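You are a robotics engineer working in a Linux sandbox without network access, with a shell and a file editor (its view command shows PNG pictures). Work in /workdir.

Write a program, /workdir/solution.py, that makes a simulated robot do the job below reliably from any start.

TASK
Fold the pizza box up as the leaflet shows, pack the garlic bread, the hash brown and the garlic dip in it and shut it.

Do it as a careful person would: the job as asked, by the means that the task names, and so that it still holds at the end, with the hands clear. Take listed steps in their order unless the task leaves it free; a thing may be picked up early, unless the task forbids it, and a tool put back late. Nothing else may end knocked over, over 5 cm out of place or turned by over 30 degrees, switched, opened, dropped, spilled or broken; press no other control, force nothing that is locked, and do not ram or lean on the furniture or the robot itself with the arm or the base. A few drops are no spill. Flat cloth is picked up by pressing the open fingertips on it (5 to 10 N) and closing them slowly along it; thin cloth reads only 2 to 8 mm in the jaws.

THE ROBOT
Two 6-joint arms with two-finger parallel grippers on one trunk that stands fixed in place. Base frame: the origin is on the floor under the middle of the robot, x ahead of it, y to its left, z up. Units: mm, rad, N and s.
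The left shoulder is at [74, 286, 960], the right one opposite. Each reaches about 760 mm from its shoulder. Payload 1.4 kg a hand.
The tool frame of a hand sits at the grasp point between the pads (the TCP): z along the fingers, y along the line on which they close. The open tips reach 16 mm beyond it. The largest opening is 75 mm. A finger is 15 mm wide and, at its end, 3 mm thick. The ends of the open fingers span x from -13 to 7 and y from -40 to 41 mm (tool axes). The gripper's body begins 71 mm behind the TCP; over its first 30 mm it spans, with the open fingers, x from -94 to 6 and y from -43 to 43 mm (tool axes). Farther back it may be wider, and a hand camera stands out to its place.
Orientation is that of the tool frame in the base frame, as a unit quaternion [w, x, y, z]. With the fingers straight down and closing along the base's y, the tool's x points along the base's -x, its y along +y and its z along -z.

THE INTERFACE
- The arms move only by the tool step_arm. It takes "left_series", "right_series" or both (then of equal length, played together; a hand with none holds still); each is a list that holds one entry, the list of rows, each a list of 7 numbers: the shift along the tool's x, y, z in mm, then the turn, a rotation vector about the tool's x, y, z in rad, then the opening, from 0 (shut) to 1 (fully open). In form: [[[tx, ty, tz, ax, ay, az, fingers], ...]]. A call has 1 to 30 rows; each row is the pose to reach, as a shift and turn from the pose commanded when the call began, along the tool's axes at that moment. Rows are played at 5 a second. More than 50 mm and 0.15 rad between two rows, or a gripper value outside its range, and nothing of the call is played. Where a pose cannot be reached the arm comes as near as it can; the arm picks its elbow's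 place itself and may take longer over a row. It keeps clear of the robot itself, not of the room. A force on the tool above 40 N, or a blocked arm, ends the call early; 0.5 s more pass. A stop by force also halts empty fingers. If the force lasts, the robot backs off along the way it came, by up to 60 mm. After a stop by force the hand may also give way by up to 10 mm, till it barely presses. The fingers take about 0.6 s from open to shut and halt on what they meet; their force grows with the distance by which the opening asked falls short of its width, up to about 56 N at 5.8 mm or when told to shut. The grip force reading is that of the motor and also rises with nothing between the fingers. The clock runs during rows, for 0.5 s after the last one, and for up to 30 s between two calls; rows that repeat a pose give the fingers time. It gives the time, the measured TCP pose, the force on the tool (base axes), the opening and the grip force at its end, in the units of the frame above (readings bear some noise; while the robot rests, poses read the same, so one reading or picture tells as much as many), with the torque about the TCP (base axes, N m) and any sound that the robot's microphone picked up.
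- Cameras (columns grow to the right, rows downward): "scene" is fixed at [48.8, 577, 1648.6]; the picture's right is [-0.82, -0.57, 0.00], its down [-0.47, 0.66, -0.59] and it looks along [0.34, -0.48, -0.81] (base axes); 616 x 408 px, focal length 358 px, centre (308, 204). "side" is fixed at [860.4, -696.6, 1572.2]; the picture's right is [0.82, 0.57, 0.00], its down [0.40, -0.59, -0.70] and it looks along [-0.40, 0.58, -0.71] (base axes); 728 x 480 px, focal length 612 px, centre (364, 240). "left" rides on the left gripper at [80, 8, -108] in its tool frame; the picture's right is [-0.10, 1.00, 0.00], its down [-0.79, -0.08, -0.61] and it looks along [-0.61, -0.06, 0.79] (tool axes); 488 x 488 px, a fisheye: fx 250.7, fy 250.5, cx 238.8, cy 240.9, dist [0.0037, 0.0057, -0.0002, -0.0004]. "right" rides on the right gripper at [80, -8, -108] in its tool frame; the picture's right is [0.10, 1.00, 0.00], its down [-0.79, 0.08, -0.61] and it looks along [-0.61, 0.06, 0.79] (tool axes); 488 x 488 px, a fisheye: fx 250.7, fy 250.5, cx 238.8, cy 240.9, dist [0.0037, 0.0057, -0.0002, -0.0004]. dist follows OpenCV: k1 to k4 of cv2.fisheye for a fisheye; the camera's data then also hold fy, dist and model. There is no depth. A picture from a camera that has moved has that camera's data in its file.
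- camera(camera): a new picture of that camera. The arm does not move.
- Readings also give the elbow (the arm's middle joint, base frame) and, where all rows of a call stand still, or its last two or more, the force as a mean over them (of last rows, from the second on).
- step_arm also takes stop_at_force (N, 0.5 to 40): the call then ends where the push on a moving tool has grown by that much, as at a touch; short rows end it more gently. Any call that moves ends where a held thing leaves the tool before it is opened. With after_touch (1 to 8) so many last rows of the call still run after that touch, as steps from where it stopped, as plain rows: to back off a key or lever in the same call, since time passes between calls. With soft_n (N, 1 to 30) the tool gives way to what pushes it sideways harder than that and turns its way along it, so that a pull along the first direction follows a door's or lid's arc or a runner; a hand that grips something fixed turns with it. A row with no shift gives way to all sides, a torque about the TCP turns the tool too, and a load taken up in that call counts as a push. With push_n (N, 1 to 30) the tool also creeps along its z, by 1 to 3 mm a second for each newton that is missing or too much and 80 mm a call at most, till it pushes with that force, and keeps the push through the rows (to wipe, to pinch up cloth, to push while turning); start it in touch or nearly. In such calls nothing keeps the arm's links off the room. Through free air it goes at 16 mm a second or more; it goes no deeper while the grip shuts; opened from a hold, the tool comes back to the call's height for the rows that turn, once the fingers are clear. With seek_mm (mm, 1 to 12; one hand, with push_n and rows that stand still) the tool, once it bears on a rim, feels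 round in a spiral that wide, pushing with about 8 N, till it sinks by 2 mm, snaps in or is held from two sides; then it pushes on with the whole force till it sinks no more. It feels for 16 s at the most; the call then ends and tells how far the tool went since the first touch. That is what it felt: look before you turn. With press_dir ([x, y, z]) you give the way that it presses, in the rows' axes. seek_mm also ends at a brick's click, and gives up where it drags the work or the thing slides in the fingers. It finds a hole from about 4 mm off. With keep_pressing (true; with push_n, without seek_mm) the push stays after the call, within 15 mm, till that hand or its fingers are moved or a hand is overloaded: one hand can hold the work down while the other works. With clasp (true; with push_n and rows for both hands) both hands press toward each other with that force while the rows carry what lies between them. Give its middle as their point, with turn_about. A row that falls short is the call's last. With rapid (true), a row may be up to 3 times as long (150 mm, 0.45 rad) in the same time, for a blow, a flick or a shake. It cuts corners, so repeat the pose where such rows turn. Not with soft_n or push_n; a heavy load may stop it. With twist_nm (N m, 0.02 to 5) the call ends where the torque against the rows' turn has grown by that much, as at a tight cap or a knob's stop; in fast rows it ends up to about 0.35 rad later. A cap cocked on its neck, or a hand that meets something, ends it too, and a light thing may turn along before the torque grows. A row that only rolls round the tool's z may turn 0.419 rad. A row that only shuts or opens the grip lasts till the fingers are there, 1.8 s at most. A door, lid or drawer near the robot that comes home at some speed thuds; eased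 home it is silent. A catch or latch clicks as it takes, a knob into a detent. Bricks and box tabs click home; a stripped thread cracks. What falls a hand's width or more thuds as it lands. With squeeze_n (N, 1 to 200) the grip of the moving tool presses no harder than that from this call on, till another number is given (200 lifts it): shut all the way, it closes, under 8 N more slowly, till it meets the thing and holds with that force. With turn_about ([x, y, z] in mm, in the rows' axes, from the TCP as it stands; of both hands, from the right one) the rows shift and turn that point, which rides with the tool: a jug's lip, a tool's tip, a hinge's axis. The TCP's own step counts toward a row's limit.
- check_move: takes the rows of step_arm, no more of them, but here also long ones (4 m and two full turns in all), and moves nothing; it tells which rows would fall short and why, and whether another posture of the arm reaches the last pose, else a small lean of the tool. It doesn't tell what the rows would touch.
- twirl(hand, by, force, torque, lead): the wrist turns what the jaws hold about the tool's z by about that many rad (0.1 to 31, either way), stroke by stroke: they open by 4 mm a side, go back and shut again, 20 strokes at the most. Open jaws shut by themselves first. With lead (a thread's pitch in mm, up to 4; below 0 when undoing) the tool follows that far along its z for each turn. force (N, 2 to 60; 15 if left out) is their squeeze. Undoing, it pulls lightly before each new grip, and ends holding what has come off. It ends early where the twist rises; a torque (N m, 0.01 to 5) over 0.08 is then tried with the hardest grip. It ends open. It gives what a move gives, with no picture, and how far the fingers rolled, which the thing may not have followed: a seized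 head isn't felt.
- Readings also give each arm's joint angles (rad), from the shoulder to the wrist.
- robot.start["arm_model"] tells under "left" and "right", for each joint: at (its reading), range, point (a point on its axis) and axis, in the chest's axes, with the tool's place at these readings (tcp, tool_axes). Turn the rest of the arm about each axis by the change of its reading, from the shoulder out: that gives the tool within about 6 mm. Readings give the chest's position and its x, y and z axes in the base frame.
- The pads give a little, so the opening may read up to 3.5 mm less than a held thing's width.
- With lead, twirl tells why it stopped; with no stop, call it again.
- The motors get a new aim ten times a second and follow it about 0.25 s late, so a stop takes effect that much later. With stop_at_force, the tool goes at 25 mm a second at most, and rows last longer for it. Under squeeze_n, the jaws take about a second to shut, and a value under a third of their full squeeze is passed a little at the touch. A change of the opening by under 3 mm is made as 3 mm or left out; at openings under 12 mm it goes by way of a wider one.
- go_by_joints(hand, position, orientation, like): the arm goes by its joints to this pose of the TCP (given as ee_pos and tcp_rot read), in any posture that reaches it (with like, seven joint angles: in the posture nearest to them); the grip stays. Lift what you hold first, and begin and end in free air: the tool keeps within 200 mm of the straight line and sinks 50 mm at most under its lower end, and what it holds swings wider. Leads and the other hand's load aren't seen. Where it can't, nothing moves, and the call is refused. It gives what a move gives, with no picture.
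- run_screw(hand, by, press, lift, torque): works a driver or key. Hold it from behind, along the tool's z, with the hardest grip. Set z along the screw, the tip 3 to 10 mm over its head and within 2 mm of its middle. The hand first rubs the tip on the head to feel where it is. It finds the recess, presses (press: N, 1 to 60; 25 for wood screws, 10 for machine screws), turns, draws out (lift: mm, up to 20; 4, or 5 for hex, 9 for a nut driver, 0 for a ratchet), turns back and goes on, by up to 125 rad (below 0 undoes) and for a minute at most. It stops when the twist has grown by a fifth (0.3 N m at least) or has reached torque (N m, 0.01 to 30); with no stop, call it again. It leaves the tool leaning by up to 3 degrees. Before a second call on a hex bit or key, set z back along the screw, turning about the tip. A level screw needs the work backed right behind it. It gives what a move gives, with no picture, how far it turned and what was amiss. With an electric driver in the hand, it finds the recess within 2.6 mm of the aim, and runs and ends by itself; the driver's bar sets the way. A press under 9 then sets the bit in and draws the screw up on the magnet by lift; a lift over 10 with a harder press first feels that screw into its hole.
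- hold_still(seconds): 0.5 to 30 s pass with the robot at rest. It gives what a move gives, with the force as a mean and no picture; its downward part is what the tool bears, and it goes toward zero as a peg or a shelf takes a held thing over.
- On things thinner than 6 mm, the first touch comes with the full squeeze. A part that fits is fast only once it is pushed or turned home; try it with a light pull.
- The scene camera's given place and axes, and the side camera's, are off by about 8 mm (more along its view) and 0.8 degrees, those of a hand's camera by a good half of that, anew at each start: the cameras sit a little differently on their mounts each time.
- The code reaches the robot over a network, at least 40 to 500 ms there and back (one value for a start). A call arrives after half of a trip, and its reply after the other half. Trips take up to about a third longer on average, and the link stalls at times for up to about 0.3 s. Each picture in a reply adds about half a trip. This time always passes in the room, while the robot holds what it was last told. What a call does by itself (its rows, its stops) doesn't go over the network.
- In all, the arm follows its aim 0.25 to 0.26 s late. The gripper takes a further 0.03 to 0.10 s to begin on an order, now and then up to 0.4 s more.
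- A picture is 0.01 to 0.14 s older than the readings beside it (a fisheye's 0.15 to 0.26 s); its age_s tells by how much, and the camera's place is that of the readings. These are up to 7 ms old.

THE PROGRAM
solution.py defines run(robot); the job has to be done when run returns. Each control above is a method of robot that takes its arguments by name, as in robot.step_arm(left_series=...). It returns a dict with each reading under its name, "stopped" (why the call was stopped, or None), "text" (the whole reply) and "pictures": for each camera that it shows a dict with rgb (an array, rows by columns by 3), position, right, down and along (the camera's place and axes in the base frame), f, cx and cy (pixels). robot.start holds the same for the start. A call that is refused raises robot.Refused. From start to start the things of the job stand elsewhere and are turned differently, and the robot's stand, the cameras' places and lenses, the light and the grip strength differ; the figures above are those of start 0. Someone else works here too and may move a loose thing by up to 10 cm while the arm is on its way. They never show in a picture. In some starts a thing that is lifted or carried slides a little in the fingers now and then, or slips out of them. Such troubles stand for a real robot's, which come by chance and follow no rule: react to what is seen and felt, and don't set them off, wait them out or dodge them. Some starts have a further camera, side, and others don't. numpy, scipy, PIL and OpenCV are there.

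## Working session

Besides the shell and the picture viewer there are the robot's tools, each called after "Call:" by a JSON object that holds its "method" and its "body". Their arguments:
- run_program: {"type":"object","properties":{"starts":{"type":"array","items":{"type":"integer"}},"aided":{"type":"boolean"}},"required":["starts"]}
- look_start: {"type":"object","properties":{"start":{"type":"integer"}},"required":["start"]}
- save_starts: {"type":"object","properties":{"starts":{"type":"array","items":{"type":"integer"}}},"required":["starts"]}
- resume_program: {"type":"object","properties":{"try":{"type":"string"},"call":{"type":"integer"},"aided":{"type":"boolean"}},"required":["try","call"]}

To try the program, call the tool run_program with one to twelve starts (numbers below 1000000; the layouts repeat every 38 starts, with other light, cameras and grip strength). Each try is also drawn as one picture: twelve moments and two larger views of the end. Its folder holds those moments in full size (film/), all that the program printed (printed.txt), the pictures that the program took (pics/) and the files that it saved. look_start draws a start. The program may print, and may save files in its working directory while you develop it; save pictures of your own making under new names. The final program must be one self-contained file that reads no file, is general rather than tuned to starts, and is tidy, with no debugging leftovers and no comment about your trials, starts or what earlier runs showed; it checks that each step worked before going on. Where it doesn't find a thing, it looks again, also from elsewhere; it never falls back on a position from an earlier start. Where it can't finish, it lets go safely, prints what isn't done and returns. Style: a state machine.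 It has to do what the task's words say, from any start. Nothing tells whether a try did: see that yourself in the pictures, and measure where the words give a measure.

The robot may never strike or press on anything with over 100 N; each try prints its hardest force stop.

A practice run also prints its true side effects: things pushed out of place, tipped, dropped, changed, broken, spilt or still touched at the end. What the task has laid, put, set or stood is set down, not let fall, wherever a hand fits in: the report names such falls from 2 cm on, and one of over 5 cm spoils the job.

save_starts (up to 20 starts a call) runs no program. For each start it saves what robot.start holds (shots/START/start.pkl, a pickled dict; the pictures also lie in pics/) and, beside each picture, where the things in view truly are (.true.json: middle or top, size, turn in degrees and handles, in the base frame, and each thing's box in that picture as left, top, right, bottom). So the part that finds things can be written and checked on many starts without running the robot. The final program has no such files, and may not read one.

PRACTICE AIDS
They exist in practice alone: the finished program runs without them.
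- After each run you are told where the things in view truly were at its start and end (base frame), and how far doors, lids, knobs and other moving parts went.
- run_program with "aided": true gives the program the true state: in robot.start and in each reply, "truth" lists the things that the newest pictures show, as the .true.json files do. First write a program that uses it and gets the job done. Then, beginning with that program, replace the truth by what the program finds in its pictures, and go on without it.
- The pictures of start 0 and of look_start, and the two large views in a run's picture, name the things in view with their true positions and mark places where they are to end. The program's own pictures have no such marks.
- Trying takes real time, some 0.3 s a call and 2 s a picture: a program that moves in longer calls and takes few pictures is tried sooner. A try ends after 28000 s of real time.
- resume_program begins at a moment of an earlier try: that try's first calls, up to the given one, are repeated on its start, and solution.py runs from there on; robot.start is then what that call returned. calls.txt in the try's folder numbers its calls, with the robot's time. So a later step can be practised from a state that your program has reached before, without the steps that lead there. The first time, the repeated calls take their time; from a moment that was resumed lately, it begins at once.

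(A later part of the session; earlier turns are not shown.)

Call:
{"method": "run_program", "body": {"starts": [4012,4013,4014,4015,4016,4017,4018,4019,4020,4021,4022,4023]}}

```text
start 4012: the program ran to its end; ended at 969 s after 326 calls; force stops 0; side effects: none; picture: runs/086_start4012/film.png
truly, at the start (base frame, mm): pizza box middle [367.0, 164.0, 741.0], turned 0.0 degrees; garlic bread middle [562.0, -291.0, 760.0], turned -123.0 degrees; pizza box inside top [367.0, 166.0, 743.0], turned 0.0 degrees; hash brown middle [496.0, -228.0, 759.0], turned -133.0 degrees; garlic dip middle [418.0, -193.0, 764.0], turned -115.0 degrees; order board middle [494.0, -239.0, 745.0], turned -127.0 degrees; pizza box inner wall middle [366.0, -21.0, 741.0], turned to 0.0 degrees (shut 90.0, open 0.0); pizza box left front ear middle [241.0, 32.0, 741.0], turned to -0.0 degrees (shut 90.0, open 0.0); pizza box wall top middle [366.0, 6.0, 741.0], turned to 0.0 degrees (shut 90.0, open 0.0); pizza box left side middle [241.0, 165.0, 741.0], turned to 0.0 degrees (shut 90.0, open 0.0); pizza box front wall middle [366.0, 33.0, 741.0], turned to -0.0 degrees (shut 90.0, open 0.0); pizza box right front ear middle [492.0, 31.0, 741.0], turned to -0.0 degrees (shut 90.0, open 0.0); pizza box left back ear middle [242.0, 295.0, 741.0], turned to 0.0 degrees (shut 90.0, open 0.0); pizza box right side middle [493.0, 163.0, 741.0], turned to 0.0 degrees (shut 90.0, open 0.0); pizza box back wall middle [368.0, 295.0, 741.0], turned to -0.0 degrees (shut 90.0, open 0.0); pizza box right back ear middle [493.0, 293.0, 741.0], turned to 0.0 degrees (shut 90.0, open 0.0)
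truly, at the end (base frame, mm): pizza box middle [371.0, 117.0, 741.0], turned -15.0 degrees; garlic bread middle [412.0, 109.0, 753.0], turned -105.0 degrees; pizza box inside top [371.0, 119.0, 743.0], turned -15.0 degrees; hash brown middle [341.0, 169.0, 752.0], turned -104.0 degrees; garlic dip middle [318.0, 89.0, 757.0], turned -21.0 degrees; pizza box left back ear middle [325.0, 236.0, 765.0], turned to 89.4 degrees (shut 90.0, open 0.0); order board middle [494.0, -239.0, 745.0], turned -127.0 degrees; pizza box back wall middle [398.0, 221.0, 766.0], turned to 87.7 degrees (shut 90.0, open 0.0); pizza box left lid wing middle [279.0, 146.0, 767.0], turned to 91.3 degrees (shut 90.0, open 0.0); pizza box left side middle [273.0, 143.0, 766.0], turned to 90.0 degrees (shut 90.0, open 0.0); pizza box right back ear middle [470.0, 198.0, 766.0], turned to 89.4 degrees (shut 90.0, open 0.0); pizza box lid middle [373.0, 124.0, 786.0], turned to 94.1 degrees (shut 90.0, open 0.0)
truly, parts that move: pizza box inner wall turns from 90 (shut) to 0 (open) degrees: 0 at the start, 0 to 111 on the way, 85.9 at the end; pizza box left front ear turns from 90 (shut) to 0 (open) degrees: -0 at the start, -0 to 149.2 on the way, 89.6 at the end; pizza box wall top turns from 90 (shut) to 0 (open) degrees: 0 at the start, 0 to 97.4 on the way, 93.2 at the end; pizza box left side turns from 90 (shut) to 0 (open) degrees: 0 at the start, -0.1 to 133.8 on the way, 90 at the end; pizza box front wall turns from 90 (shut) to 0 (open) degrees: -0 at the start, -1.9 to 90.5 on the way, 89.4 at the end; pizza box right front ear turns from 90 (shut) to 0 (open) degrees: -0 at the start, -35.5 to 147.2 on the way, 89.6 at the end; pizza box left back ear turns from 90 (shut)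 to 0 (open) degrees: 0 at the start, -0.8 to 148.3 on the way, 89.4 at the end; pizza box right side turns from 90 (shut) to 0 (open) degrees: 0 at the start, -0.1 to 149.6 on the way, 89.6 at the end
The box is folded, packed and shut.

start 4013: the program ran to its end; ended at 906 s after 345 calls; force stops 1, the hardest at 40 N; side effects: none; picture: runs/086_start4013/film.png
truly, at the start (base frame, mm): pizza box middle [319.0, 46.0, 741.0], turned 13.0 degrees; garlic bread middle [369.0, -448.0, 760.0], turned -178.0 degrees; pizza box inside top [319.0, 48.0, 743.0], turned 13.0 degrees; hash brown middle [382.0, -358.0, 759.0], turned 172.0 degrees; garlic dip middle [364.0, -275.0, 764.0], turned -170.0 degrees; pizza box left side middle [197.0, 17.0, 741.0], turned to 0.0 degrees (shut 90.0, open 0.0); pizza box front wall middle [349.0, -81.0, 741.0], turned to -0.0 degrees (shut 90.0, open 0.0); pizza box left front ear middle [228.0, -112.0, 741.0], turned to -0.0 degrees (shut 90.0, open 0.0); pizza box wall top middle [356.0, -108.0, 741.0], turned to 0.0 degrees (shut 90.0, open 0.0); pizza box back wall middle [290.0, 173.0, 741.0], turned to 0.0 degrees (shut 90.0, open 0.0); pizza box left back ear middle [168.0, 144.0, 741.0], turned to 0.0 degrees (shut 90.0, open 0.0); pizza box inner wall middle [362.0, -134.0, 741.0], turned to 0.0 degrees (shut 90.0, open 0.0); pizza box right side middle [442.0, 75.0, 741.0], turned to 0.0 degrees (shut 90.0, open 0.0); pizza box right front ear middle [472.0, -54.0, 741.0], turned to 0.0 degrees (shut 90.0, open 0.0); pizza box right back ear middle [412.0, 201.0, 741.0], turned to 0.0 degrees (shut 90.0, open 0.0); pizza box lid middle [261.0, 295.0, 741.0], turned to -0.0 degrees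 (shut 90.0, open 0.0)
truly, at the end (base frame, mm): pizza box middle [372.0, 138.0, 741.0], turned -15.0 degrees; garlic bread middle [415.0, 124.0, 753.0], turned -106.0 degrees; pizza box inside top [373.0, 139.0, 743.0], turned -15.0 degrees; hash brown middle [341.0, 189.0, 752.0], turned -107.0 degrees; garlic dip middle [321.0, 107.0, 757.0], turned -76.0 degrees; order board middle [372.0, -363.0, 745.0], turned 178.0 degrees; pizza box left back ear middle [328.0, 257.0, 766.0], turned to 89.4 degrees (shut 90.0, open 0.0); pizza box back wall middle [401.0, 242.0, 766.0], turned to 87.5 degrees (shut 90.0, open 0.0); pizza box left lid wing middle [280.0, 167.0, 767.0], turned to 91.6 degrees (shut 90.0, open 0.0); pizza box left side middle [274.0, 165.0, 766.0], turned to 89.8 degrees (shut 90.0, open 0.0); pizza box right back ear middle [472.0, 218.0, 766.0], turned to 89.4 degrees (shut 90.0, open 0.0); pizza box lid middle [374.0, 145.0, 786.0], turned to 94.4 degrees (shut 90.0, open 0.0)
truly, parts that move: pizza box left side turns from 90 (shut) to 0 (open) degrees: 0 at the start, -0.1 to 134 on the way, 89.8 at the end; pizza box front wall turns from 90 (shut) to 0 (open) degrees: -0 at the start, -2 to 90.5 on the way, 89.4 at the end; pizza box left front ear turns from 90 (shut) to 0 (open) degrees: -0 at the start, -0 to 149.8 on the way, 89.6 at the end; pizza box wall top turns from 90 (shut) to 0 (open) degrees: 0 at the start, 0 to 97 on the way, 94.6 at the end; pizza box back wall turns from 90 (shut) to 0 (open) degrees: 0 at the start, -1.1 to 90.5 on the way, 87.5 at the end; pizza box left back ear turns from 90 (shut) to 0 (open) degrees: 0 at the start, -0.5 to 147.9 on the way, 89.4 at the end; pizza box inner wall turns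 from 90 (shut) to 0 (open) degrees: 0 at the start, 0 to 111.6 on the way, 84.5 at the end; pizza box right side turns from 90 (shut) to 0 (open) degrees: 0 at the start, -0.1 to 146.5 on the way, 89.8 at the end
shut the lid: the left arm stopped: stopped in row 24 (left hand): the force on the tool passed its limit at 40 N (the readings are from after the stop); the commanded pose is now the measured one
The box is folded, packed and shut.

start 4014: the program ran to its end; ended at 870 s after 334 calls; force stops 0; side effects: none; picture: runs/086_start4014/film.png
truly, at the start (base frame, mm): pizza box middle [325.0, 222.0, 741.0], turned 1.0 degrees; garlic bread middle [385.0, -100.0, 760.0], turned -4.0 degrees; pizza box inside top [325.0, 224.0, 743.0], turned 1.0 degrees; hash brown middle [363.0, -188.0, 759.0], turned -14.0 degrees; garlic dip middle [371.0, -273.0, 764.0], turned 4.0 degrees; pizza box front wall middle [326.0, 91.0, 741.0], turned to -0.0 degrees (shut 90.0, open 0.0); pizza box right side middle [450.0, 224.0, 741.0], turned to 0.0 degrees (shut 90.0, open 0.0); pizza box wall top middle [327.0, 64.0, 741.0], turned to 0.0 degrees (shut 90.0, open 0.0); pizza box right front ear middle [452.0, 91.0, 741.0], turned to -0.0 degrees (shut 90.0, open 0.0); pizza box inner wall middle [327.0, 37.0, 741.0], turned to 0.0 degrees (shut 90.0, open 0.0); order board middle [373.0, -184.0, 745.0], turned -8.0 degrees; pizza box left side middle [199.0, 221.0, 741.0], turned to 0.0 degrees (shut 90.0, open 0.0); pizza box left front ear middle [201.0, 88.0, 741.0], turned to -0.0 degrees (shut 90.0, open 0.0); pizza box back wall middle [323.0, 353.0, 741.0], turned to -0.0 degrees (shut 90.0, open 0.0); pizza box right back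 ear middle [448.0, 354.0, 741.0], turned to 0.0 degrees (shut 90.0, open 0.0); pizza box left back ear middle [198.0, 351.0, 741.0], turned to 0.0 degrees (shut 90.0, open 0.0)
truly, at the end (base frame, mm): pizza box middle [369.0, 113.0, 741.0], turned -16.0 degrees; garlic bread middle [411.0, 103.0, 753.0], turned 74.0 degrees; pizza box inside top [369.0, 115.0, 743.0], turned -16.0 degrees; hash brown middle [341.0, 168.0, 752.0], turned 76.0 degrees; garlic dip middle [318.0, 84.0, 757.0], turned 98.0 degrees; pizza box left back ear middle [325.0, 233.0, 765.0], turned to 89.4 degrees (shut 90.0, open 0.0); order board middle [373.0, -184.0, 745.0], turned -8.0 degrees; pizza box back wall middle [398.0, 217.0, 766.0], turned to 87.5 degrees (shut 90.0, open 0.0); pizza box left lid wing middle [277.0, 144.0, 767.0], turned to 92.0 degrees (shut 90.0, open 0.0); pizza box left side middle [271.0, 141.0, 766.0], turned to 90.0 degrees (shut 90.0, open 0.0); pizza box right back ear middle [468.0, 193.0, 766.0], turned to 89.4 degrees (shut 90.0, open 0.0); pizza box lid middle [370.0, 120.0, 786.0], turned to 94.4 degrees (shut 90.0, open 0.0)
truly, parts that move: pizza box front wall turns from 90 (shut) to 0 (open) degrees: -0 at the start, -1.6 to 90.5 on the way, 89.4 at the end; pizza box right side turns from 90 (shut) to 0 (open) degrees: 0 at the start, -0.2 to 150.2 on the way, 89.5 at the end; pizza box wall top turns from 90 (shut) to 0 (open) degrees: 0 at the start, 0 to 97.6 on the way, 92.6 at the end; pizza box right front ear turns from 90 (shut) to 0 (open) degrees: -0 at the start, -38 to 138.3 on the way, 89.6 at the end; pizza box inner wall turns from 90 (shut) to 0 (open) degrees: 0 at the start, 0 to 110.6 on the way, 86.6 at the end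; pizza box left side turns from 90 (shut) to 0 (open) degrees: 0 at the start, 0 to 133.3 on the way, 90 at the end; pizza box left front ear turns from 90 (shut) to 0 (open) degrees: -0 at the start, -0 to 149 on the way, 89.6 at the end; pizza box back wall turns from 90 (shut) to 0 (open) degrees: -0 at the start, -0.2 to 90 on the way, 87.5 at the end
The box is folded, packed and shut.

start 4015: the program ran to its end; ended at 1032 s after 309 calls; force stops 0; side effects: none; picture: runs/086_start4015/film.png
truly, at the start (base frame, mm): pizza box middle [431.0, 259.0, 741.0], turned 29.0 degrees; garlic bread middle [504.0, -70.0, 760.0], turned 15.0 degrees; pizza box inside top [430.0, 260.0, 743.0], turned 29.0 degrees; hash brown middle [512.0, -160.0, 759.0], turned 5.0 degrees; garlic dip middle [548.0, -237.0, 764.0], turned 23.0 degrees; pizza box left side middle [322.0, 197.0, 741.0], turned to 0.0 degrees (shut 90.0, open 0.0); pizza box left front ear middle [387.0, 82.0, 741.0], turned to 0.0 degrees (shut 90.0, open 0.0); pizza box front wall middle [495.0, 145.0, 741.0], turned to -0.0 degrees (shut 90.0, open 0.0); pizza box wall top middle [509.0, 121.0, 741.0], turned to 0.0 degrees (shut 90.0, open 0.0); pizza box inner wall middle [522.0, 98.0, 741.0], turned to 0.0 degrees (shut 90.0, open 0.0); pizza box left back ear middle [258.0, 310.0, 741.0], turned to 0.0 degrees (shut 90.0, open 0.0); pizza box back wall middle [367.0, 373.0, 741.0], turned to -0.0 degrees (shut 90.0, open 0.0); pizza box right side middle [540.0, 321.0, 741.0], turned to 0.0 degrees (shut 90.0, open 0.0); pizza box right front ear middle [605.0, 205.0, 741.0], turned to -0.0 degrees (shut 90.0, open 0.0); pizza box right back ear middle [476.0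, 434.0, 741.0], turned to 0.0 degrees (shut 90.0, open 0.0); pizza box left lid wing middle [202.0, 428.0, 741.0], turned to 0.0 degrees (shut 90.0, open 0.0)
truly, at the end (base frame, mm): pizza box middle [366.0, 151.0, 741.0], turned -15.0 degrees; garlic bread middle [504.0, -70.0, 760.0], turned 15.0 degrees; pizza box inside top [366.0, 153.0, 743.0], turned -15.0 degrees; hash brown middle [512.0, -160.0, 759.0], turned 5.0 degrees; garlic dip middle [548.0, -237.0, 764.0], turned 23.0 degrees; pizza box left lid wing middle [340.0, 426.0, 765.0], turned to 92.7 degrees (shut 90.0, open 0.0); pizza box left back ear middle [321.0, 271.0, 766.0], turned to 87.7 degrees (shut 90.0, open 0.0); pizza box lid middle [432.0, 398.0, 746.0], turned to -1.8 degrees (shut 90.0, open 0.0); pizza box lid flap middle [464.0, 515.0, 748.0], turned to -1.3 degrees (shut 90.0, open 0.0); pizza box back wall middle [400.0, 277.0, 743.0], turned to 2.9 degrees (shut 90.0, open 0.0); pizza box right lid wing middle [526.0, 376.0, 765.0], turned to 90.5 degrees (shut 90.0, open 0.0); pizza box left side middle [267.0, 177.0, 766.0], turned to 89.6 degrees (shut 90.0, open 0.0); pizza box right back ear middle [465.0, 234.0, 766.0], turned to 83.6 degrees (shut 90.0, open 0.0); order board middle [521.0, -153.0, 745.0], turned 11.0 degrees
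truly, parts that move: pizza box left side turns from 90 (shut) to 0 (open) degrees: 0 at the start, -0.1 to 134.3 on the way, 89.6 at the end; pizza box left front ear turns from 90 (shut) to 0 (open) degrees: 0 at the start, 0 to 149.1 on the way, 89.6 at the end; pizza box front wall turns from 90 (shut) to 0 (open) degrees: -0 at the start, -1.2 to 90.5 on the way, 89.4 at the end; pizza box wall top turns from 90 (shut) to 0 (open) degrees: 0 at the start, 0 to 97.8 on the way, 93.5 at the end; pizza box inner wall turns from 90 (shut) to 0 (open) degrees: 0 at the start, 0 to 111.3 on the way, 85.6 at the end; pizza box left back ear turns from 90 (shut) to 0 (open) degrees: 0 at the start, -0.4 to 149 on the way, 87.7 at the end; pizza box back wall turns from 90 (shut) to 0 (open) degrees: -0 at the start, -0.5 to 86.1 on the way, 2.9 at the end; pizza box right side turns from 90 (shut) to 0 (open) degrees: 0 at the start, -0.1 to 149.8 on the way, 89.6 at the end
fold the first wing: the box has moved
fold the first wing: the right hand does not hold the wing- (opening 0 mm)
fold the flap: there is no room for the hands
fold the flap: there is no room for the hands
fold the flap: there is no room for the hands
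fold the flap: there is no room for the hands
fold the flap: there is no room for the hands
Giving up: cannot fold the flap.  Not done: fold the flap, set the box ready, pack the garlic bread, pack the hash brown, pack the garlic dip, shut the lid.

start 4016: the program ran to its end; ended at 934 s after 349 calls; force stops 0; side effects: none; picture: runs/086_start4016/film.png
truly, at the start (base frame, mm): pizza box middle [482.0, 139.0, 741.0], turned -24.0 degrees; garlic bread middle [511.0, -353.0, 760.0], turned -172.0 degrees; pizza box inside top [482.0, 140.0, 743.0], turned -24.0 degrees; hash brown middle [515.0, -262.0, 759.0], turned 178.0 degrees; garlic dip middle [490.0, -181.0, 764.0], turned -164.0 degrees; pizza box left front ear middle [313.0, 68.0, 741.0], turned to 0.0 degrees (shut 90.0, open 0.0); pizza box inner wall middle [407.0, -31.0, 741.0], turned to 0.0 degrees (shut 90.0, open 0.0); pizza box wall top middle [418.0, -6.0, 741.0], turned to 0.0 degrees (shut 90.0, open 0.0); pizza box front wall middle [429.0, 19.0, 741.0], turned to -0.0 degrees (shut 90.0, open 0.0); pizza box left side middle [367.0, 189.0, 741.0], turned to 0.0 degrees (shut 90.0, open 0.0); pizza box right front ear middle [543.0, -33.0, 741.0], turned to -0.0 degrees (shut 90.0, open 0.0); pizza box left back ear middle [420.0, 308.0, 741.0], turned to 0.0 degrees (shut 90.0, open 0.0); pizza box right side middle [597.0, 88.0, 741.0], turned to 0.0 degrees (shut 90.0, open 0.0); pizza box back wall middle [535.0, 258.0, 741.0], turned to -0.0 degrees (shut 90.0, open 0.0); order board middle [506.0, -268.0, 745.0], turned -176.0 degrees
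truly, at the end (base frame, mm): pizza box middle [365.0, 121.0, 741.0], turned -6.0 degrees; garlic bread middle [409.0, 113.0, 753.0], turned -96.0 degrees; pizza box inside top [365.0, 123.0, 743.0], turned -6.0 degrees; hash brown middle [329.0, 170.0, 752.0], turned -96.0 degrees; garlic dip middle [320.0, 85.0, 757.0], turned -62.0 degrees; pizza box left back ear middle [302.0, 232.0, 766.0], turned to 89.4 degrees (shut 90.0, open 0.0); pizza box back wall middle [376.0, 228.0, 766.0], turned to 87.6 degrees (shut 90.0, open 0.0); order board middle [506.0, -268.0, 745.0], turned -176.0 degrees; pizza box right back ear middle [450.0, 216.0, 766.0], turned to 89.4 degrees (shut 90.0, open 0.0); pizza box left lid wing middle [269.0, 135.0, 767.0], turned to 91.5 degrees (shut 90.0, open 0.0); pizza box left side middle [264.0, 132.0, 766.0], turned to 89.9 degrees (shut 90.0, open 0.0); pizza box lid middle [366.0, 128.0, 786.0], turned to 94.2 degrees (shut 90.0, open 0.0)
truly, parts that move: pizza box left front ear turns from 90 (shut) to 0 (open) degrees: 0 at the start, 0 to 149.3 on the way, 89.6 at the end; pizza box inner wall turns from 90 (shut) to 0 (open) degrees: 0 at the start, -0.1 to 111.1 on the way, 86.9 at the end; pizza box wall top turns from 90 (shut) to 0 (open) degrees: 0 at the start, 0 to 97.6 on the way, 92.3 at the end; pizza box front wall turns from 90 (shut) to 0 (open) degrees: -0 at the start, -2.6 to 90.5 on the way, 89.4 at the end; pizza box left side turns from 90 (shut) to 0 (open) degrees: 0 at the start, 0 to 129.9 on the way, 89.9 at the end; pizza box right front ear turns from 90 (shut) to 0 (open) degrees: -0 at the start, -34.3 to 148.2 on the way, 89.6 at the end; pizza box left back ear turns from 90 (shut) to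 0 (open) degrees: 0 at the start, 0 to 148.7 on the way, 89.4 at the end; pizza box right side turns from 90 (shut) to 0 (open) degrees: 0 at the start, -0.2 to 149.3 on the way, 89.7 at the end
The box is folded, packed and shut.

start 4017: the program ran to its end; ended at 905 s after 320 calls; force stops 0; side effects: none; picture: runs/086_start4017/film.png
truly, at the start (base frame, mm): pizza box middle [491.0, 102.0, 741.0], turned 24.0 degrees; garlic bread middle [591.0, -237.0, 760.0], turned -64.0 degrees; pizza box inside top [490.0, 103.0, 743.0], turned 24.0 degrees; hash brown middle [504.0, -262.0, 759.0], turned -74.0 degrees; garlic dip middle [435.0, -311.0, 764.0], turned -56.0 degrees; pizza box left side middle [376.0, 51.0, 741.0], turned to 0.0 degrees (shut 90.0, open 0.0); pizza box left back ear middle [324.0, 170.0, 741.0], turned to 0.0 degrees (shut 90.0, open 0.0); order board middle [513.0, -269.0, 745.0], turned -68.0 degrees; pizza box left front ear middle [429.0, -70.0, 741.0], turned to -0.0 degrees (shut 90.0, open 0.0); pizza box left lid wing middle [281.0, 293.0, 741.0], turned to 0.0 degrees (shut 90.0, open 0.0); pizza box back wall middle [439.0, 221.0, 741.0], turned to -0.0 degrees (shut 90.0, open 0.0); pizza box inner wall middle [565.0, -68.0, 741.0], turned to 0.0 degrees (shut 90.0, open 0.0); pizza box wall top middle [554.0, -43.0, 741.0], turned to 0.0 degrees (shut 90.0, open 0.0); pizza box front wall middle [543.0, -18.0, 741.0], turned to -0.0 degrees (shut 90.0, open 0.0); pizza box lid middle [388.0, 336.0, 741.0], turned to 0.0 degrees (shut 90.0, open 0.0); pizza box right side middle [606.0, 152.0, 741.0], turned to 0.0 degrees (shut 90.0, open 0.0)
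truly, at the end (base frame, mm): pizza box middle [371.0, 144.0, 741.0], turned -15.0 degrees; garlic bread middle [413.0, 136.0, 753.0], turned 74.0 degrees; pizza box inside top [372.0, 146.0, 743.0], turned -15.0 degrees; hash brown middle [343.0, 197.0, 752.0], turned 75.0 degrees; garlic dip middle [321.0, 115.0, 757.0], turned 38.0 degrees; pizza box left back ear middle [327.0, 264.0, 766.0], turned to 89.4 degrees (shut 90.0, open 0.0); pizza box back wall middle [400.0, 248.0, 766.0], turned to 87.5 degrees (shut 90.0, open 0.0); order board middle [513.0, -269.0, 745.0], turned -68.0 degrees; pizza box left lid wing middle [280.0, 174.0, 767.0], turned to 92.5 degrees (shut 90.0, open 0.0); pizza box left side middle [273.0, 171.0, 766.0], turned to 89.7 degrees (shut 90.0, open 0.0); pizza box right back ear middle [471.0, 225.0, 766.0], turned to 89.4 degrees (shut 90.0, open 0.0); pizza box lid middle [373.0, 151.0, 786.0], turned to 94.4 degrees (shut 90.0, open 0.0)
truly, parts that move: pizza box left side turns from 90 (shut) to 0 (open) degrees: 0 at the start, -0.1 to 132.5 on the way, 89.7 at the end; pizza box left back ear turns from 90 (shut) to 0 (open) degrees: 0 at the start, -0.6 to 148.6 on the way, 89.4 at the end; pizza box left front ear turns from 90 (shut) to 0 (open) degrees: -0 at the start, -0 to 148.4 on the way, 89.6 at the end; pizza box left lid wing turns from 90 (shut) to 0 (open) degrees: 0 at the start, 0 to 155 on the way, 92.5 at the end; pizza box back wall turns from 90 (shut) to 0 (open) degrees: -0 at the start, -0.5 to 89.8 on the way, 87.5 at the end; pizza box inner wall turns from 90 (shut) to 0 (open) degrees: 0 at the start, 0 to 110.8 on the way, 84.5 at the end; pizza box wall top turns from 90 (shut) to 0 (open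) degrees: 0 at the start, 0 to 97.2 on the way, 94.6 at the end; pizza box front wall turns from 90 (shut) to 0 (open) degrees: -0 at the start, -2.7 to 90.5 on the way, 89.4 at the end
The box is folded, packed and shut.

start 4018: the program ran to its end; ended at 893 s after 344 calls; force stops 0; side effects: none; picture: runs/086_start4018/film.png
truly, at the start (base frame, mm): pizza box middle [475.0, 183.0, 741.0], turned -19.0 degrees; garlic bread middle [474.0, -193.0, 760.0], turned 86.0 degrees; pizza box inside top [475.0, 185.0, 743.0], turned -19.0 degrees; hash brown middle [562.0, -216.0, 759.0], turned 76.0 degrees; garlic dip middle [647.0, -207.0, 764.0], turned 94.0 degrees; pizza box left side middle [356.0, 224.0, 741.0], turned to 0.0 degrees (shut 90.0, open 0.0); pizza box left front ear middle [313.0, 98.0, 741.0], turned to 0.0 degrees (shut 90.0, open 0.0); pizza box front wall middle [433.0, 60.0, 741.0], turned to -0.0 degrees (shut 90.0, open 0.0); pizza box wall top middle [424.0, 34.0, 741.0], turned to -0.0 degrees (shut 90.0, open 0.0); pizza box inner wall middle [415.0, 8.0, 741.0], turned to 0.0 degrees (shut 90.0, open 0.0); pizza box left back ear middle [398.0, 347.0, 741.0], turned to 0.0 degrees (shut 90.0, open 0.0); pizza box back wall middle [517.0, 307.0, 741.0], turned to -0.0 degrees (shut 90.0, open 0.0); pizza box right side middle [594.0, 143.0, 741.0], turned to 0.0 degrees (shut 90.0, open 0.0); pizza box right front ear middle [551.0, 18.0, 741.0], turned to -0.0 degrees (shut 90.0, open 0.0); pizza box right back ear middle [636.0, 266.0, 741.0], turned to 0.0 degrees (shut 90.0, open 0.0); pizza box left lid wing middle [449.0, 466.0, 741.0], turned to 0.0 degrees (shut 90.0, open 0.0)
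truly, at the end (base frame, mm): pizza box middle [381.0, 142.0, 741.0], turned -8.0 degrees; garlic bread middle [423.0, 138.0, 753.0], turned 81.0 degrees; pizza box inside top [381.0, 143.0, 743.0], turned -8.0 degrees; hash brown middle [345.0, 194.0, 752.0], turned 82.0 degrees; garlic dip middle [334.0, 110.0, 757.0], turned -164.0 degrees; pizza box left back ear middle [321.0, 254.0, 765.0], turned to 89.4 degrees (shut 90.0, open 0.0); pizza box back wall middle [395.0, 248.0, 766.0], turned to 87.6 degrees (shut 90.0, open 0.0); pizza box left lid wing middle [285.0, 159.0, 767.0], turned to 91.0 degrees (shut 90.0, open 0.0); pizza box left side middle [280.0, 155.0, 766.0], turned to 90.0 degrees (shut 90.0, open 0.0); pizza box right back ear middle [468.0, 234.0, 766.0], turned to 89.4 degrees (shut 90.0, open 0.0); pizza box lid middle [382.0, 148.0, 786.0], turned to 94.3 degrees (shut 90.0, open 0.0); order board middle [559.0, -205.0, 745.0], turned 82.0 degrees
truly, parts that move: pizza box left side turns from 90 (shut) to 0 (open) degrees: 0 at the start, 0 to 133.8 on the way, 90 at the end; pizza box left front ear turns from 90 (shut) to 0 (open) degrees: 0 at the start, 0 to 149.5 on the way, 89.6 at the end; pizza box front wall turns from 90 (shut) to 0 (open) degrees: -0 at the start, -1.8 to 90.5 on the way, 89.4 at the end; pizza box wall top turns from 90 (shut) to 0 (open) degrees: -0 at the start, -0 to 97 on the way, 93.4 at the end; pizza box inner wall turns from 90 (shut) to 0 (open) degrees: 0 at the start, 0 to 109.9 on the way, 85.7 at the end; pizza box left back ear turns from 90 (shut) to 0 (open) degrees: 0 at the start, -0.5 to 148.6 on the way, 89.4 at the end; pizza box back wall turns from 90 (shut) to 0 (open) degrees: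 -0 at the start, -0.5 to 89.5 on the way, 87.6 at the end; pizza box right side turns from 90 (shut) to 0 (open) degrees: 0 at the start, -0.1 to 149.3 on the way, 89.7 at the end
The box is folded, packed and shut.

start 4019: the program ran to its end; ended at 855 s after 327 calls; force stops 0; side effects: none; picture: runs/086_start4019/film.png
truly, at the start (base frame, mm): pizza box middle [346.0, 89.0, 741.0], turned 28.0 degrees; garlic bread middle [550.0, -336.0, 760.0], turned -100.0 degrees; pizza box inside top [345.0, 91.0, 743.0], turned 28.0 degrees; hash brown middle [465.0, -305.0, 759.0], turned -110.0 degrees; garlic dip middle [380.0, -303.0, 764.0], turned -92.0 degrees; pizza box left side middle [235.0, 30.0, 741.0], turned to 0.0 degrees (shut 90.0, open 0.0); pizza box left front ear middle [297.0, -87.0, 741.0], turned to -0.0 degrees (shut 90.0, open 0.0); pizza box left back ear middle [174.0, 145.0, 741.0], turned to 0.0 degrees (shut 90.0, open 0.0); pizza box front wall middle [407.0, -26.0, 741.0], turned to -0.0 degrees (shut 90.0, open 0.0); pizza box back wall middle [284.0, 205.0, 741.0], turned to -0.0 degrees (shut 90.0, open 0.0); pizza box wall top middle [420.0, -51.0, 741.0], turned to 0.0 degrees (shut 90.0, open 0.0); pizza box inner wall middle [433.0, -74.0, 741.0], turned to 0.0 degrees (shut 90.0, open 0.0); pizza box right side middle [457.0, 148.0, 741.0], turned to 0.0 degrees (shut 90.0, open 0.0); pizza box right front ear middle [519.0, 31.0, 741.0], turned to 0.0 degrees (shut 90.0, open 0.0); pizza box right back ear middle [395.0, 263.0, 741.0], turned to 0.0 degrees (shut 90.0, open 0.0); pizza box left lid wing middle [122.0, 264.0, 741.0], turned to 0.0 degrees (shut 90.0, open 0.0)
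truly, at the end (base frame, mm): pizza box middle [373.0, 118.0, 741.0], turned -16.0 degrees; garlic bread middle [416.0, 109.0, 753.0], turned -106.0 degrees; pizza box inside top [374.0, 120.0, 743.0], turned -16.0 degrees; hash brown middle [343.0, 167.0, 752.0], turned -106.0 degrees; garlic dip middle [319.0, 85.0, 757.0], turned 1.0 degrees; order board middle [467.0, -316.0, 745.0], turned -104.0 degrees; pizza box left back ear middle [329.0, 238.0, 766.0], turned to 89.4 degrees (shut 90.0, open 0.0); pizza box back wall middle [402.0, 222.0, 766.0], turned to 87.5 degrees (shut 90.0, open 0.0); pizza box left lid wing middle [282.0, 148.0, 767.0], turned to 92.1 degrees (shut 90.0, open 0.0); pizza box left side middle [275.0, 146.0, 766.0], turned to 89.7 degrees (shut 90.0, open 0.0); pizza box right back ear middle [473.0, 198.0, 766.0], turned to 89.4 degrees (shut 90.0, open 0.0); pizza box lid middle [375.0, 125.0, 786.0], turned to 94.4 degrees (shut 90.0, open 0.0)
truly, parts that move: pizza box left side turns from 90 (shut) to 0 (open) degrees: 0 at the start, 0 to 134.3 on the way, 89.7 at the end; pizza box left front ear turns from 90 (shut) to 0 (open) degrees: -0 at the start, -0 to 149.1 on the way, 89.6 at the end; pizza box left back ear turns from 90 (shut) to 0 (open) degrees: 0 at the start, -0.4 to 149 on the way, 89.4 at the end; pizza box front wall turns from 90 (shut) to 0 (open) degrees: -0 at the start, -1.3 to 90.5 on the way, 89.4 at the end; pizza box back wall turns from 90 (shut) to 0 (open) degrees: -0 at the start, -0.6 to 89.5 on the way, 87.5 at the end; pizza box wall top turns from 90 (shut) to 0 (open) degrees: 0 at the start, 0 to 94.6 on the way, 92.7 at the end; pizza box inner wall turns from 90 (shut) to 0 (open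) degrees: 0 at the start, 0 to 111.7 on the way, 86.4 at the end; pizza box right side turns from 90 (shut) to 0 (open) degrees: 0 at the start, -0.1 to 147 on the way, 89.6 at the end
The box is folded, packed and shut.

start 4020: the program ran to its end; ended at 967 s after 339 calls; force stops 0; side effects: none; picture: runs/086_start4020/film.png
truly, at the start (base frame, mm): pizza box middle [380.0, 109.0, 741.0], turned -30.0 degrees; garlic bread middle [495.0, -252.0, 760.0], turned -56.0 degrees; pizza box inside top [381.0, 111.0, 743.0], turned -30.0 degrees; hash brown middle [412.0, -289.0, 759.0], turned -66.0 degrees; garlic dip middle [351.0, -348.0, 764.0], turned -48.0 degrees; pizza box left front ear middle [205.0, 57.0, 741.0], turned to -0.0 degrees (shut 90.0, open 0.0); pizza box front wall middle [315.0, -4.0, 741.0], turned to -0.0 degrees (shut 90.0, open 0.0); pizza box wall top middle [301.0, -28.0, 741.0], turned to -0.0 degrees (shut 90.0, open 0.0); pizza box left side middle [271.0, 172.0, 741.0], turned to 0.0 degrees (shut 90.0, open 0.0); pizza box inner wall middle [287.0, -51.0, 741.0], turned to 0.0 degrees (shut 90.0, open 0.0); order board middle [422.0, -295.0, 745.0], turned -60.0 degrees; pizza box right front ear middle [422.0, -68.0, 741.0], turned to -0.0 degrees (shut 90.0, open 0.0); pizza box right side middle [489.0, 46.0, 741.0], turned to 0.0 degrees (shut 90.0, open 0.0); pizza box left back ear middle [337.0, 285.0, 741.0], turned to 0.0 degrees (shut 90.0, open 0.0); pizza box back wall middle [446.0, 222.0, 741.0], turned to -0.0 degrees (shut 90.0, open 0.0); pizza box right back ear middle [554.0, 159.0, 741.0], turned to 0.0 degrees (shut 90.0, open 0.0)
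truly, at the end (base frame, mm): pizza box middle [373.0, 121.0, 741.0], turned -16.0 degrees; garlic bread middle [416.0, 113.0, 753.0], turned 59.0 degrees; pizza box inside top [373.0, 123.0, 743.0], turned -16.0 degrees; hash brown middle [347.0, 177.0, 752.0], turned 73.0 degrees; garlic dip middle [322.0, 91.0, 757.0], turned 46.0 degrees; order board middle [422.0, -295.0, 745.0], turned -60.0 degrees; pizza box left back ear middle [331.0, 241.0, 766.0], turned to 89.4 degrees (shut 90.0, open 0.0); pizza box back wall middle [404.0, 224.0, 766.0], turned to 87.5 degrees (shut 90.0, open 0.0); pizza box left lid wing middle [282.0, 153.0, 767.0], turned to 91.4 degrees (shut 90.0, open 0.0); pizza box left side middle [276.0, 150.0, 766.0], turned to 89.8 degrees (shut 90.0, open 0.0); pizza box right back ear middle [474.0, 199.0, 766.0], turned to 89.4 degrees (shut 90.0, open 0.0); pizza box lid middle [375.0, 128.0, 786.0], turned to 94.4 degrees (shut 90.0, open 0.0)
truly, parts that move: pizza box left front ear turns from 90 (shut) to 0 (open) degrees: -0 at the start, -0 to 149.3 on the way, 89.6 at the end; pizza box front wall turns from 90 (shut) to 0 (open) degrees: -0 at the start, -2.4 to 90.5 on the way, 89.4 at the end; pizza box wall top turns from 90 (shut) to 0 (open) degrees: -0 at the start, -0 to 98.9 on the way, 93.4 at the end; pizza box left side turns from 90 (shut) to 0 (open) degrees: 0 at the start, -0.1 to 133.9 on the way, 89.8 at the end; pizza box inner wall turns from 90 (shut) to 0 (open) degrees: 0 at the start, 0 to 110.2 on the way, 85.7 at the end; pizza box right front ear turns from 90 (shut) to 0 (open) degrees: -0 at the start, -34 to 145.8 on the way, 89.6 at the end; pizza box right side turns from 90 (shut) to 0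 (open) degrees: 0 at the start, -0.1 to 149.3 on the way, 89.7 at the end; pizza box left back ear turns from 90 (shut) to 0 (open) degrees: 0 at the start, -0.9 to 148.4 on the way, 89.4 at the end
The box is folded, packed and shut.

start 4021: the program ran to its end; ended at 867 s after 333 calls; force stops 0; side effects: none; picture: runs/086_start4021/film.png
truly, at the start (base frame, mm): pizza box middle [441.0, 148.0, 741.0], turned -34.0 degrees; garlic bread middle [511.0, -385.0, 760.0], turned 175.0 degrees; pizza box inside top [442.0, 149.0, 743.0], turned -34.0 degrees; hash brown middle [535.0, -298.0, 759.0], turned 165.0 degrees; garlic dip middle [528.0, -213.0, 764.0], turned -177.0 degrees; pizza box left front ear middle [263.0, 108.0, 741.0], turned to -0.0 degrees (shut 90.0, open 0.0); pizza box wall top middle [352.0, 17.0, 741.0], turned to 0.0 degrees (shut 90.0, open 0.0); pizza box inner wall middle [337.0, -6.0, 741.0], turned to 0.0 degrees (shut 90.0, open 0.0); pizza box front wall middle [368.0, 39.0, 741.0], turned to -0.0 degrees (shut 90.0, open 0.0); pizza box left side middle [337.0, 218.0, 741.0], turned to 0.0 degrees (shut 90.0, open 0.0); pizza box right front ear middle [471.0, -32.0, 741.0], turned to -0.0 degrees (shut 90.0, open 0.0); pizza box right side middle [545.0, 77.0, 741.0], turned to 0.0 degrees (shut 90.0, open 0.0); pizza box left back ear middle [410.0, 326.0, 741.0], turned to 0.0 degrees (shut 90.0, open 0.0); pizza box back wall middle [514.0, 256.0, 741.0], turned to -0.0 degrees (shut 90.0, open 0.0); order board middle [524.0, -301.0, 745.0], turned 171.0 degrees; pizza box right back ear middle [618.0, 185.0, 741.0], turned to 0.0 degrees (shut 90.0, open 0.0)
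truly, at the end (base frame, mm): pizza box middle [383.0, 147.0, 741.0], turned -7.0 degrees; garlic bread middle [426.0, 145.0, 753.0], turned -113.0 degrees; pizza box inside top [383.0, 149.0, 743.0], turned -7.0 degrees; hash brown middle [348.0, 197.0, 752.0], turned -98.0 degrees; garlic dip middle [336.0, 113.0, 757.0], turned -74.0 degrees; pizza box left back ear middle [322.0, 259.0, 766.0], turned to 89.4 degrees (shut 90.0, open 0.0); pizza box back wall middle [396.0, 254.0, 766.0], turned to 87.4 degrees (shut 90.0, open 0.0); order board middle [524.0, -301.0, 745.0], turned 171.0 degrees; pizza box left lid wing middle [288.0, 163.0, 770.0], turned to 91.1 degrees (shut 90.0, open 0.0); pizza box left side middle [282.0, 159.0, 766.0], turned to 89.8 degrees (shut 90.0, open 0.0); pizza box right back ear middle [470.0, 241.0, 765.0], turned to 89.4 degrees (shut 90.0, open 0.0); pizza box lid middle [384.0, 154.0, 789.0], turned to 92.9 degrees (shut 90.0, open 0.0)
truly, parts that move: pizza box left front ear turns from 90 (shut) to 0 (open) degrees: -0 at the start, -0 to 149.5 on the way, 89.6 at the end; pizza box wall top turns from 90 (shut) to 0 (open) degrees: 0 at the start, 0 to 99.8 on the way, 93.6 at the end; pizza box inner wall turns from 90 (shut) to 0 (open) degrees: 0 at the start, 0 to 110.3 on the way, 85.6 at the end; pizza box front wall turns from 90 (shut) to 0 (open) degrees: -0 at the start, -2.7 to 90.5 on the way, 89.4 at the end; pizza box left side turns from 90 (shut) to 0 (open) degrees: 0 at the start, 0 to 132.3 on the way, 89.8 at the end; pizza box right front ear turns from 90 (shut) to 0 (open) degrees: -0 at the start, -34.5 to 147.3 on the way, 89.6 at the end; pizza box right side turns from 90 (shut) to 0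 (open) degrees: 0 at the start, -0.2 to 149.4 on the way, 90.1 at the end; pizza box left back ear turns from 90 (shut) to 0 (open) degrees: 0 at the start, -0.6 to 148.2 on the way, 89.4 at the end
The box is folded, packed and shut.

start 4022: the program ran to its end; ended at 977 s after 350 calls; force stops 0; side effects: none; picture: runs/086_start4022/film.png
truly, at the start (base frame, mm): pizza box middle [401.0, 233.0, 741.0], turned 22.0 degrees; garlic bread middle [512.0, -63.0, 760.0], turned 17.0 degrees; pizza box inside top [401.0, 234.0, 743.0], turned 22.0 degrees; hash brown middle [523.0, -153.0, 759.0], turned 7.0 degrees; garlic dip middle [561.0, -229.0, 764.0], turned 25.0 degrees; pizza box left front ear middle [335.0, 63.0, 741.0], turned to -0.0 degrees (shut 90.0, open 0.0); pizza box left side middle [285.0, 185.0, 741.0], turned to 0.0 degrees (shut 90.0, open 0.0); pizza box front wall middle [451.0, 112.0, 741.0], turned to -0.0 degrees (shut 90.0, open 0.0); pizza box wall top middle [461.0, 86.0, 741.0], turned to 0.0 degrees (shut 90.0, open 0.0); pizza box left back ear middle [236.0, 306.0, 741.0], turned to 0.0 degrees (shut 90.0, open 0.0); pizza box inner wall middle [471.0, 61.0, 741.0], turned to 0.0 degrees (shut 90.0, open 0.0); pizza box back wall middle [352.0, 354.0, 741.0], turned to 0.0 degrees (shut 90.0, open 0.0); pizza box right front ear middle [567.0, 158.0, 741.0], turned to 0.0 degrees (shut 90.0, open 0.0); pizza box right side middle [518.0, 280.0, 741.0], turned to 0.0 degrees (shut 90.0, open 0.0); pizza box left lid wing middle [196.0, 429.0, 741.0], turned to 0.0 degrees (shut 90.0, open 0.0); order board middle [532.0, -145.0, 745.0], turned 13.0 degrees
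truly, at the end (base frame, mm): pizza box middle [380.0, 142.0, 741.0], turned -9.0 degrees; garlic bread middle [423.0, 131.0, 753.0], turned 81.0 degrees; pizza box inside top [380.0, 144.0, 743.0], turned -9.0 degrees; hash brown middle [345.0, 194.0, 752.0], turned 81.0 degrees; garlic dip middle [333.0, 106.0, 757.0], turned 128.0 degrees; pizza box left back ear middle [321.0, 256.0, 766.0], turned to 89.4 degrees (shut 90.0, open 0.0); pizza box back wall middle [396.0, 249.0, 766.0], turned to 87.5 degrees (shut 90.0, open 0.0); pizza box left lid wing middle [285.0, 161.0, 767.0], turned to 91.2 degrees (shut 90.0, open 0.0); pizza box left side middle [279.0, 158.0, 766.0], turned to 89.7 degrees (shut 90.0, open 0.0); pizza box right back ear middle [469.0, 234.0, 765.0], turned to 89.4 degrees (shut 90.0, open 0.0); pizza box lid middle [381.0, 149.0, 786.0], turned to 94.4 degrees (shut 90.0, open 0.0)
truly, parts that move: pizza box left front ear turns from 90 (shut) to 0 (open) degrees: -0 at the start, -0 to 149.4 on the way, 89.6 at the end; pizza box left side turns from 90 (shut) to 0 (open) degrees: 0 at the start, -0.1 to 134.6 on the way, 89.7 at the end; pizza box front wall turns from 90 (shut) to 0 (open) degrees: -0 at the start, -1.3 to 90.6 on the way, 89.4 at the end; pizza box wall top turns from 90 (shut) to 0 (open) degrees: 0 at the start, 0 to 97.8 on the way, 93.2 at the end; pizza box left back ear turns from 90 (shut) to 0 (open) degrees: 0 at the start, -0.6 to 148.2 on the way, 89.4 at the end; pizza box inner wall turns from 90 (shut) to 0 (open) degrees: 0 at the start, 0 to 109.6 on the way, 86 at the end; pizza box back wall turns from 90 (shut) to 0 (open) degrees: 0 at the start, -0.3 to 89.9 on the way, 87.5 at the end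; pizza box right front ear turns from 90 (shut) to 0 (open) degrees: 0 at the start, -37.7 to 143.8 on the way, 89.6 at the end
pack the garlic bread: the garlic bread has moved
The box is folded, packed and shut.

start 4023: the program ran to its end; ended at 873 s after 335 calls; force stops 0; side effects: none; picture: runs/086_start4023/film.png
truly, at the start (base frame, mm): pizza box middle [445.0, 169.0, 741.0], turned 10.0 degrees; garlic bread middle [441.0, -165.0, 760.0], turned 94.0 degrees; pizza box inside top [445.0, 171.0, 743.0], turned 10.0 degrees; hash brown middle [531.0, -175.0, 759.0], turned 84.0 degrees; garlic dip middle [614.0, -155.0, 764.0], turned 102.0 degrees; pizza box left side middle [321.0, 146.0, 741.0], turned to 0.0 degrees (shut 90.0, open 0.0); pizza box left back ear middle [298.0, 274.0, 741.0], turned to 0.0 degrees (shut 90.0, open 0.0); pizza box back wall middle [421.0, 298.0, 741.0], turned to 0.0 degrees (shut 90.0, open 0.0); pizza box left front ear middle [346.0, 16.0, 741.0], turned to -0.0 degrees (shut 90.0, open 0.0); pizza box front wall middle [469.0, 40.0, 741.0], turned to -0.0 degrees (shut 90.0, open 0.0); pizza box wall top middle [474.0, 13.0, 741.0], turned to 0.0 degrees (shut 90.0, open 0.0); pizza box right side middle [569.0, 192.0, 741.0], turned to 0.0 degrees (shut 90.0, open 0.0); pizza box left lid wing middle [284.0, 403.0, 741.0], turned to 0.0 degrees (shut 90.0, open 0.0); pizza box inner wall middle [479.0, -13.0, 741.0], turned to 0.0 degrees (shut 90.0, open 0.0); pizza box right back ear middle [545.0, 320.0, 741.0], turned to 0.0 degrees (shut 90.0, open 0.0); pizza box lid middle [399.0, 421.0, 741.0], turned to 0.0 degrees (shut 90.0, open 0.0)
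truly, at the end (base frame, mm): pizza box middle [380.0, 152.0, 741.0], turned -7.0 degrees; garlic bread middle [424.0, 158.0, 753.0], turned -97.0 degrees; pizza box inside top [380.0, 154.0, 743.0], turned -7.0 degrees; hash brown middle [344.0, 199.0, 752.0], turned 83.0 degrees; garlic dip middle [333.0, 119.0, 757.0], turned -156.0 degrees; pizza box left back ear middle [318.0, 264.0, 766.0], turned to 89.4 degrees (shut 90.0, open 0.0); pizza box back wall middle [393.0, 259.0, 766.0], turned to 87.5 degrees (shut 90.0, open 0.0); pizza box left lid wing middle [285.0, 168.0, 767.0], turned to 92.3 degrees (shut 90.0, open 0.0); pizza box left side middle [279.0, 164.0, 766.0], turned to 89.7 degrees (shut 90.0, open 0.0); pizza box right back ear middle [466.0, 246.0, 766.0], turned to 89.4 degrees (shut 90.0, open 0.0); pizza box lid middle [380.0, 159.0, 786.0], turned to 94.3 degrees (shut 90.0, open 0.0); order board middle [526.0, -165.0, 745.0], turned 90.0 degrees
truly, parts that move: pizza box left side turns from 90 (shut) to 0 (open) degrees: 0 at the start, -0.1 to 133.3 on the way, 89.7 at the end; pizza box left back ear turns from 90 (shut) to 0 (open) degrees: 0 at the start, -0.7 to 148.6 on the way, 89.4 at the end; pizza box back wall turns from 90 (shut) to 0 (open) degrees: 0 at the start, -0.5 to 89.7 on the way, 87.5 at the end; pizza box left front ear turns from 90 (shut) to 0 (open) degrees: -0 at the start, -0 to 149.2 on the way, 89.6 at the end; pizza box front wall turns from 90 (shut) to 0 (open) degrees: -0 at the start, -2.4 to 90.5 on the way, 89.4 at the end; pizza box wall top turns from 90 (shut) to 0 (open) degrees: 0 at the start, 0 to 97.4 on the way, 93 at the end; pizza box right side turns from 90 (shut) to 0 (open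) degrees: 0 at the start, -0.1 to 150 on the way, 89.8 at the end; pizza box left lid wing turns from 90 (shut) to 0 (open) degrees: 0 at the start, 0 to 155.1 on the way, 92.3 at the end
The box is folded, packed and shut.
```

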